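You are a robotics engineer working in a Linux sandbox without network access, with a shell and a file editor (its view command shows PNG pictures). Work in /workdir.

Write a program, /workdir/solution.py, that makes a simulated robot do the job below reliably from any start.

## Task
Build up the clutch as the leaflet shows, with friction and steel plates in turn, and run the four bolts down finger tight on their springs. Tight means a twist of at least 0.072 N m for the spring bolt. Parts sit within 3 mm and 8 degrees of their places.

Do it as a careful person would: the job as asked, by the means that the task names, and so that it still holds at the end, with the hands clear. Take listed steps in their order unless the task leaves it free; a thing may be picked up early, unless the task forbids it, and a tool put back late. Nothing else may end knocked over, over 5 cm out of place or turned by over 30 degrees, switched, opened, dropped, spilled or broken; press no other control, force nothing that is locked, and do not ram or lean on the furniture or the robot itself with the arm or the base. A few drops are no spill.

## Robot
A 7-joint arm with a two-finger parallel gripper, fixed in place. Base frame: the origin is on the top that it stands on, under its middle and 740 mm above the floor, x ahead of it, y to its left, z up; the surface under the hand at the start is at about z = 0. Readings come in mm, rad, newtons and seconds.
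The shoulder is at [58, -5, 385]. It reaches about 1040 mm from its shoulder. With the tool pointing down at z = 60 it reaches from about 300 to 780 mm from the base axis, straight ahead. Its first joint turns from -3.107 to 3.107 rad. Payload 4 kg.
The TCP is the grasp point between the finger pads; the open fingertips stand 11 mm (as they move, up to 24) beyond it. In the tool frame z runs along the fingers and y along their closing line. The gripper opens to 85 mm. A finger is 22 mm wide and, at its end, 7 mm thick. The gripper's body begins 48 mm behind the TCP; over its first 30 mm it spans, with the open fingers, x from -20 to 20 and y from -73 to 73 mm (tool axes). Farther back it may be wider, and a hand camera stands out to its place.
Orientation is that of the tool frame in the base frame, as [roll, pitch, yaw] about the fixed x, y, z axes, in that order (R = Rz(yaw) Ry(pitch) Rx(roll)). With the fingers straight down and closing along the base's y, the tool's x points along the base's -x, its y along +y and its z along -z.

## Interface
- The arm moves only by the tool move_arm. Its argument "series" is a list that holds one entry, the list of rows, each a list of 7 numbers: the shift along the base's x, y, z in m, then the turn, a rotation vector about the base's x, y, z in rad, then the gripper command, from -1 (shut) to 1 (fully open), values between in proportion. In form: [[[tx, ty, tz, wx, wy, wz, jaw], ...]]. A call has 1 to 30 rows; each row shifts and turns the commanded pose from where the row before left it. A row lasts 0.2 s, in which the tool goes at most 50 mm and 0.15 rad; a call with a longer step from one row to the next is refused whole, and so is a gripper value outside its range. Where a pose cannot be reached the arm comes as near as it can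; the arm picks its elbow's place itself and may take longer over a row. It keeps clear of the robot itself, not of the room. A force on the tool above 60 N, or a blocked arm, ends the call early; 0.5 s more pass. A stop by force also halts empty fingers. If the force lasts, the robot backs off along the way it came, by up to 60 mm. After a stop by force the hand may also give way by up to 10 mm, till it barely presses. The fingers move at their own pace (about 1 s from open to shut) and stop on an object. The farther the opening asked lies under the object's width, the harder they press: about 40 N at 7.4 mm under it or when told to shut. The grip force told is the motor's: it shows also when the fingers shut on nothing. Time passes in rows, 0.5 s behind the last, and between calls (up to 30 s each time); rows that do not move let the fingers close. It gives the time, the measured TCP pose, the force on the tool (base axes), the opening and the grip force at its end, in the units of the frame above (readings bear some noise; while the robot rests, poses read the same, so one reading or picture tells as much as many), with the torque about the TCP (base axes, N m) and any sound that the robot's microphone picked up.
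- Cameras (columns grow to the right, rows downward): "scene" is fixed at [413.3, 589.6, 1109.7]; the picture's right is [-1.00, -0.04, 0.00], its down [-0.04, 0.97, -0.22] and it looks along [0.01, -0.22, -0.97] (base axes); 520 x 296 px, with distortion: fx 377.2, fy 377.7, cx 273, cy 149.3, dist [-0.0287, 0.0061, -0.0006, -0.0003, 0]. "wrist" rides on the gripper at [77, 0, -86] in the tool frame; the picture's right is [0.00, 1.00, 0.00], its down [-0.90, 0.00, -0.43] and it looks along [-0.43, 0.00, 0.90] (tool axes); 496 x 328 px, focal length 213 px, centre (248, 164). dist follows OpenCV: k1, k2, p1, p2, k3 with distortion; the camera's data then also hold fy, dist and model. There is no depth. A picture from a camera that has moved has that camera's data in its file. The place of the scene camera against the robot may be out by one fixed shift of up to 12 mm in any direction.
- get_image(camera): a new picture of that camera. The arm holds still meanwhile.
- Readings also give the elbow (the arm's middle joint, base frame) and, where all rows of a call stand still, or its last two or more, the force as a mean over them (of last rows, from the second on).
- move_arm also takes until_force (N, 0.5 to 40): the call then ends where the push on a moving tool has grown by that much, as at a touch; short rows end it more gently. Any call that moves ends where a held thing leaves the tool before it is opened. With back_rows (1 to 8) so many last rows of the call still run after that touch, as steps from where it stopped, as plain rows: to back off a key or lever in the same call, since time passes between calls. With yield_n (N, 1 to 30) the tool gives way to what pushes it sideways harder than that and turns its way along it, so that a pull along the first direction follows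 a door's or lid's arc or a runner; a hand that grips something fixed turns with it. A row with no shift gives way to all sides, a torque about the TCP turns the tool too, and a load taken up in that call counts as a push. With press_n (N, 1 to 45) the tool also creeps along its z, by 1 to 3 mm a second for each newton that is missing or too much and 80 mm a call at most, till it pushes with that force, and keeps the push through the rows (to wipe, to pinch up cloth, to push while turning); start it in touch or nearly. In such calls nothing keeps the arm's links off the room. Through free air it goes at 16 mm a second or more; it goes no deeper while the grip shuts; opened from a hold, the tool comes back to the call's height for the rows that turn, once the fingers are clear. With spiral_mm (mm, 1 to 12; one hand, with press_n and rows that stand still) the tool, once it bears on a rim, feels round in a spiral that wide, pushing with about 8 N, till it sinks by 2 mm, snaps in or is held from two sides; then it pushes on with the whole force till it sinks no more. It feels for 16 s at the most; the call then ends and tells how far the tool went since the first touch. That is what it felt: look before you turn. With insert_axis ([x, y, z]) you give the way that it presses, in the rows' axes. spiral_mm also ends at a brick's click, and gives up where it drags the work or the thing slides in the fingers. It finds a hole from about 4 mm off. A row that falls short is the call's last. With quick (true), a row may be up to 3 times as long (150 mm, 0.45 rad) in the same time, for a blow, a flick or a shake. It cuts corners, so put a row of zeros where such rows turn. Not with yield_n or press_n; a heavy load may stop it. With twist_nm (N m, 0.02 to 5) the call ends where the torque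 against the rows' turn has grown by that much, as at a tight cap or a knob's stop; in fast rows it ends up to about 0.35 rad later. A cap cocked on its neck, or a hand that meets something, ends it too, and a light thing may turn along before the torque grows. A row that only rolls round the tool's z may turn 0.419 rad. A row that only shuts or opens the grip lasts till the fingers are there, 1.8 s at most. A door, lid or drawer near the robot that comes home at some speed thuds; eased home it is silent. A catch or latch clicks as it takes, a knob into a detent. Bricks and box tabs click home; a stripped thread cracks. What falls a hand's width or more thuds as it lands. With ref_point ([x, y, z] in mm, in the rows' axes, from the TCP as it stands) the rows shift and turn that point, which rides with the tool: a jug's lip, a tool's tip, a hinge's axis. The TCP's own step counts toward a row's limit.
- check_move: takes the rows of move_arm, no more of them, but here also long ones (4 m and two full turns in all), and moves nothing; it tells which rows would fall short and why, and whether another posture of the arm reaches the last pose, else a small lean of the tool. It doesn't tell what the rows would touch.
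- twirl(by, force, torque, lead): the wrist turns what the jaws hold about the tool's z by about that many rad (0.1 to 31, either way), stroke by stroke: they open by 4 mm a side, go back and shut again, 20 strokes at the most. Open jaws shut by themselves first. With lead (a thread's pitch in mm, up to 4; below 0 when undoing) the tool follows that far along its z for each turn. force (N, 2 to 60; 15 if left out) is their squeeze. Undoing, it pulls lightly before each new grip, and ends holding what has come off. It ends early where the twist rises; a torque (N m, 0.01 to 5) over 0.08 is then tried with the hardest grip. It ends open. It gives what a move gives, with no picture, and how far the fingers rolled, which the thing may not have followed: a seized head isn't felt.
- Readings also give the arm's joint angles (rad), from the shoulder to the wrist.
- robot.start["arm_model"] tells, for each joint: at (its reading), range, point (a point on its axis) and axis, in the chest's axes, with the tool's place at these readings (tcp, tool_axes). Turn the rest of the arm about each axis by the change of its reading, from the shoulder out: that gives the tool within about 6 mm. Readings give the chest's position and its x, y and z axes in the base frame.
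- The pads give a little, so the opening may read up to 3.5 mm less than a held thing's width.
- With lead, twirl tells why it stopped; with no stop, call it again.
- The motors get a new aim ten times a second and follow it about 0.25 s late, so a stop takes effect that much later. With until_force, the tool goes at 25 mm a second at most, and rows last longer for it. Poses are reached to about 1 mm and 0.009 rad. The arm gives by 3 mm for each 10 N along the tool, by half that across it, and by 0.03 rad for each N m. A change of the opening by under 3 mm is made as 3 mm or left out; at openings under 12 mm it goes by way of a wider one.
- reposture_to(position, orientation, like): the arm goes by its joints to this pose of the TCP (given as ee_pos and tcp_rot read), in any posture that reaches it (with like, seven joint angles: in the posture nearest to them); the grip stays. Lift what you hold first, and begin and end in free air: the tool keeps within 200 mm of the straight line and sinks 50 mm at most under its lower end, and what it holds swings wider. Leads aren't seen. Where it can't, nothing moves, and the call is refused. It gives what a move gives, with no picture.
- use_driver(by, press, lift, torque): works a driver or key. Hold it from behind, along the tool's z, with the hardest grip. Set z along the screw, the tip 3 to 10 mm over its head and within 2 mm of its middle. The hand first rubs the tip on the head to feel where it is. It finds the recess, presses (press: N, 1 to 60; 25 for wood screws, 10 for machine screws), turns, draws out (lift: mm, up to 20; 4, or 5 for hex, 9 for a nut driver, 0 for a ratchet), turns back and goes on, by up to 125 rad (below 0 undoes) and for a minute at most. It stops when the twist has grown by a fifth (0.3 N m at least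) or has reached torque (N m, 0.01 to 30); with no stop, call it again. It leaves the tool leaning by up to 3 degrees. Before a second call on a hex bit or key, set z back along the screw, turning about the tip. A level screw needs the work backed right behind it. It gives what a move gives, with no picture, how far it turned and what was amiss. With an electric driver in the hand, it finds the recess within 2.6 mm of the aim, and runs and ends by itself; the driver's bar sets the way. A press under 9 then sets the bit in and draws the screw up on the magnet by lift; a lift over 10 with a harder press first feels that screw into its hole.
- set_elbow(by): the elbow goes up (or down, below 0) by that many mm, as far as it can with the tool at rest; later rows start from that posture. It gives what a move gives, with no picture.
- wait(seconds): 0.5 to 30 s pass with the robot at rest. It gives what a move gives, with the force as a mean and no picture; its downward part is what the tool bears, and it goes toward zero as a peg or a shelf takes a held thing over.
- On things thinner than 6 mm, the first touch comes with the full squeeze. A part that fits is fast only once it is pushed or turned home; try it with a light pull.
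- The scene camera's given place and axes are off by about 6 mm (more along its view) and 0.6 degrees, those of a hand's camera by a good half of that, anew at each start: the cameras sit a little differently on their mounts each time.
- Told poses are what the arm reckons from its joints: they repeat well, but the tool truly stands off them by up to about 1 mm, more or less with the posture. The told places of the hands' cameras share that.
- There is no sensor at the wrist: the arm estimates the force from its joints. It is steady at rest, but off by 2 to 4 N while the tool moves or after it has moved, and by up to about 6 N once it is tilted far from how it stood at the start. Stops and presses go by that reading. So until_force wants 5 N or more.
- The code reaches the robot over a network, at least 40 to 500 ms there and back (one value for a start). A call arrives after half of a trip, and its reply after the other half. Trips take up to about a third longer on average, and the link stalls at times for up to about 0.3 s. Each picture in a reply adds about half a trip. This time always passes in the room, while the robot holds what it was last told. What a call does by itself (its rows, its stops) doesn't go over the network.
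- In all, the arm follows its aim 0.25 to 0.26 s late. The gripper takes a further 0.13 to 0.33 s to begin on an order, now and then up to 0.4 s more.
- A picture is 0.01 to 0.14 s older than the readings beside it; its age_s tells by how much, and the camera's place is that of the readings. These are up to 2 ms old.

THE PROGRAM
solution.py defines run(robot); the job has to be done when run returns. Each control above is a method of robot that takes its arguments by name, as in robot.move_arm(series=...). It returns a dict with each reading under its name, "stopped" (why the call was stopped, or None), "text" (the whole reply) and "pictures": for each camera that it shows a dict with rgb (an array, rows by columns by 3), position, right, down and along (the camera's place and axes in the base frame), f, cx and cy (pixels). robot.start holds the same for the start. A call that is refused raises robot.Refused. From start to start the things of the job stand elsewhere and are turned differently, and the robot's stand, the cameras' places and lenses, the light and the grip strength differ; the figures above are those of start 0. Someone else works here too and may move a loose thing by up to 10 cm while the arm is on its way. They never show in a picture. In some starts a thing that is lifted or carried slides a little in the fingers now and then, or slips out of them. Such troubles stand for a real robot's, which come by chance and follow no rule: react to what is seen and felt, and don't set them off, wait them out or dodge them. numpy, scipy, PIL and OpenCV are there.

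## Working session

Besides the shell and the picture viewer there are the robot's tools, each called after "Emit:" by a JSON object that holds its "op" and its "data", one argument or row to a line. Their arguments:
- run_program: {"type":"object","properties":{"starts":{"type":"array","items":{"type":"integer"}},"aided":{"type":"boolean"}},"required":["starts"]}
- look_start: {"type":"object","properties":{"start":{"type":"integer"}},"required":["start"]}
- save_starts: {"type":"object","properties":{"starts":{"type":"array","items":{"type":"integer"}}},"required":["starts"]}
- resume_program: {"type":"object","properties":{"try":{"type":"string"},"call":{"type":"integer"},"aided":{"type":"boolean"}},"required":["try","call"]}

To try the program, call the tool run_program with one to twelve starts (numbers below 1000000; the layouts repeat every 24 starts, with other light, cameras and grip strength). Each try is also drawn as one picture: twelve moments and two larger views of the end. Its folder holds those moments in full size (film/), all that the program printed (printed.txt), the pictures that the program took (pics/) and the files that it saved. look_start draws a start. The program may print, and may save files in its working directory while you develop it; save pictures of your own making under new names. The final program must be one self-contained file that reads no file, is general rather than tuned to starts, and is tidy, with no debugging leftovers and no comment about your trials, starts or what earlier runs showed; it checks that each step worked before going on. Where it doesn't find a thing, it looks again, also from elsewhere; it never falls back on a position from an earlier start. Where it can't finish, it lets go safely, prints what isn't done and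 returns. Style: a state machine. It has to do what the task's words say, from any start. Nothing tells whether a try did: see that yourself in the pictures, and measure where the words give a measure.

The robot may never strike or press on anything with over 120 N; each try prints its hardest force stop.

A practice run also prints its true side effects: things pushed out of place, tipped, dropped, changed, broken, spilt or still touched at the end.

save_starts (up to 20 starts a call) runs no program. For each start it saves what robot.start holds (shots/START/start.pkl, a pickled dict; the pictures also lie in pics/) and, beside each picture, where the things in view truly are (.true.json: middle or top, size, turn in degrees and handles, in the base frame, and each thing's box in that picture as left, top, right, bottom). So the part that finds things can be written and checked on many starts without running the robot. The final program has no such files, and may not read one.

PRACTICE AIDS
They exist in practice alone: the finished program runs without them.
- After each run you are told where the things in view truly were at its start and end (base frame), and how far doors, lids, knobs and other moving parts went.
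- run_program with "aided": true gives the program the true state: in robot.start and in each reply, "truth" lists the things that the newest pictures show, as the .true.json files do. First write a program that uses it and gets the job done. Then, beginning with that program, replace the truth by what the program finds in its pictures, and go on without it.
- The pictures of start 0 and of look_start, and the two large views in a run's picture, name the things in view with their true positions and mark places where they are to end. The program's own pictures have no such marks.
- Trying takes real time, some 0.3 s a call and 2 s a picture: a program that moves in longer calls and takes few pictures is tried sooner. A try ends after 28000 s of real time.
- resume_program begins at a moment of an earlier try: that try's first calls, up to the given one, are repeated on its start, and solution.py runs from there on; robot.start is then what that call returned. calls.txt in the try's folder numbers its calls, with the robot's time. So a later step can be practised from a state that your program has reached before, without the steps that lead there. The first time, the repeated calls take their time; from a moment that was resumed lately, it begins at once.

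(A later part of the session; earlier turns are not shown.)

View /workdir/v/a.png

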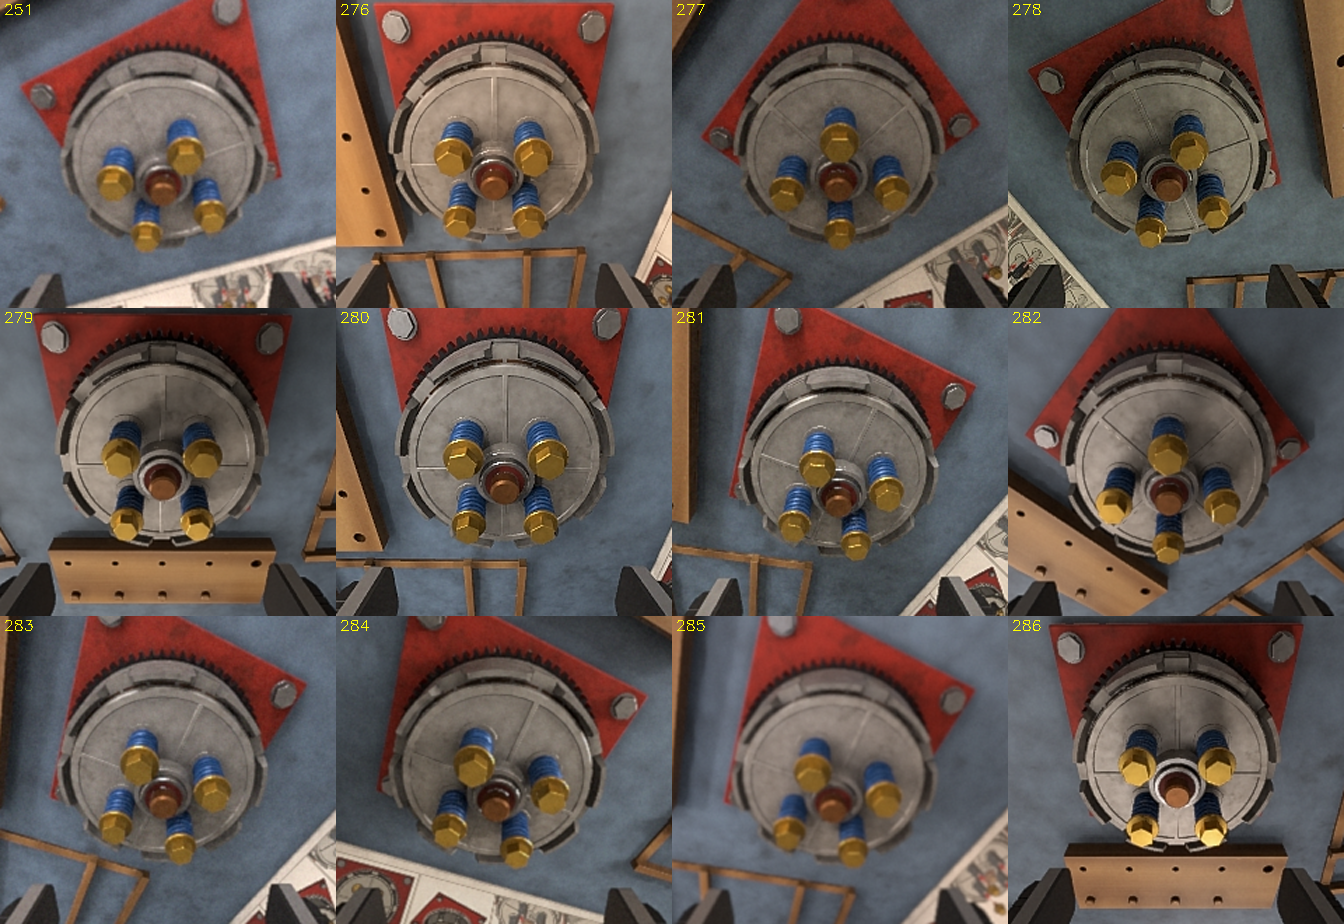

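View /workdir/runs/040_start281/film.png

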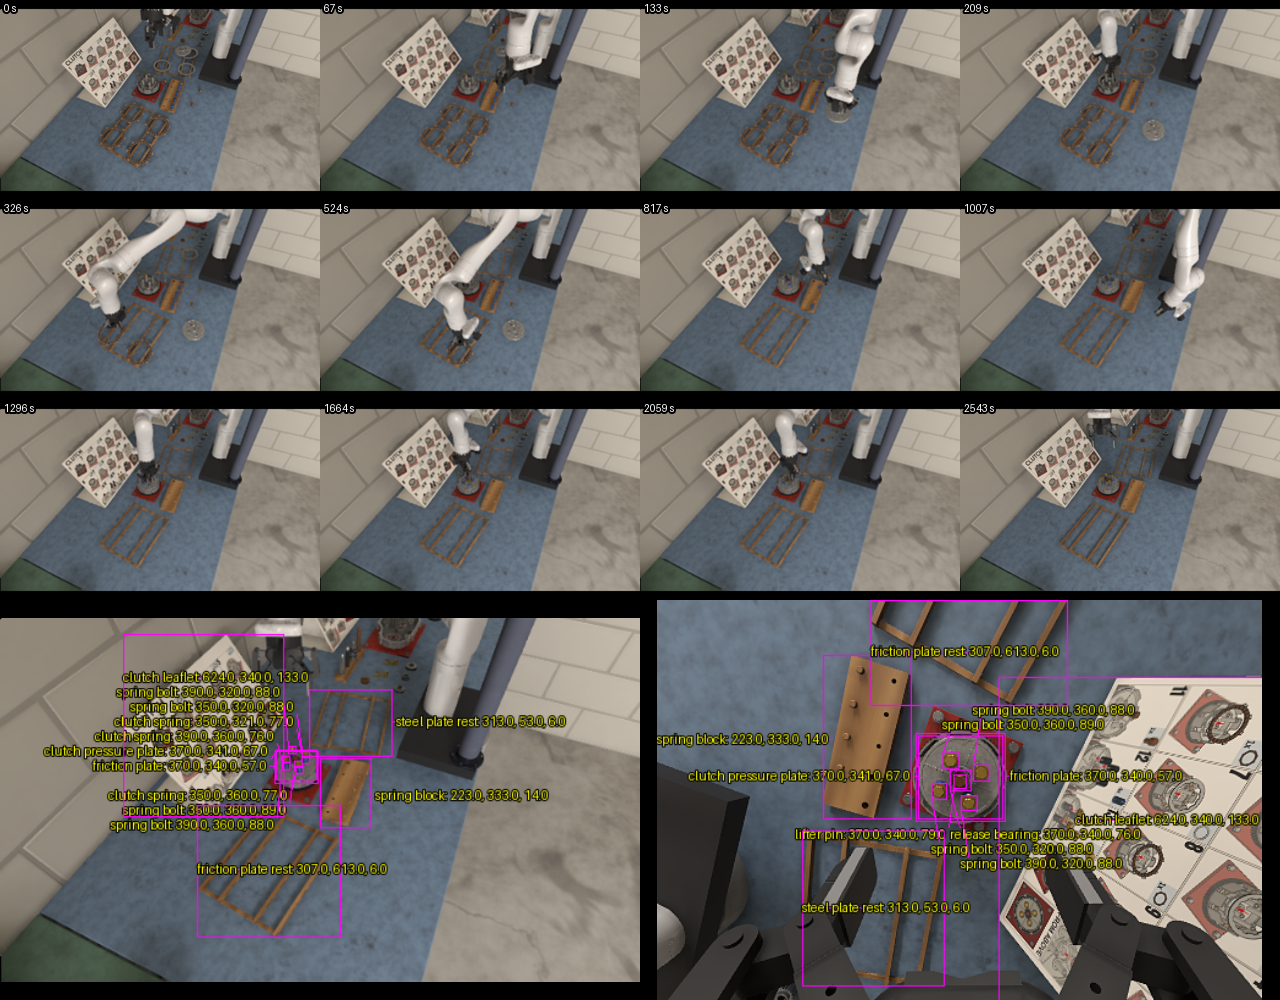

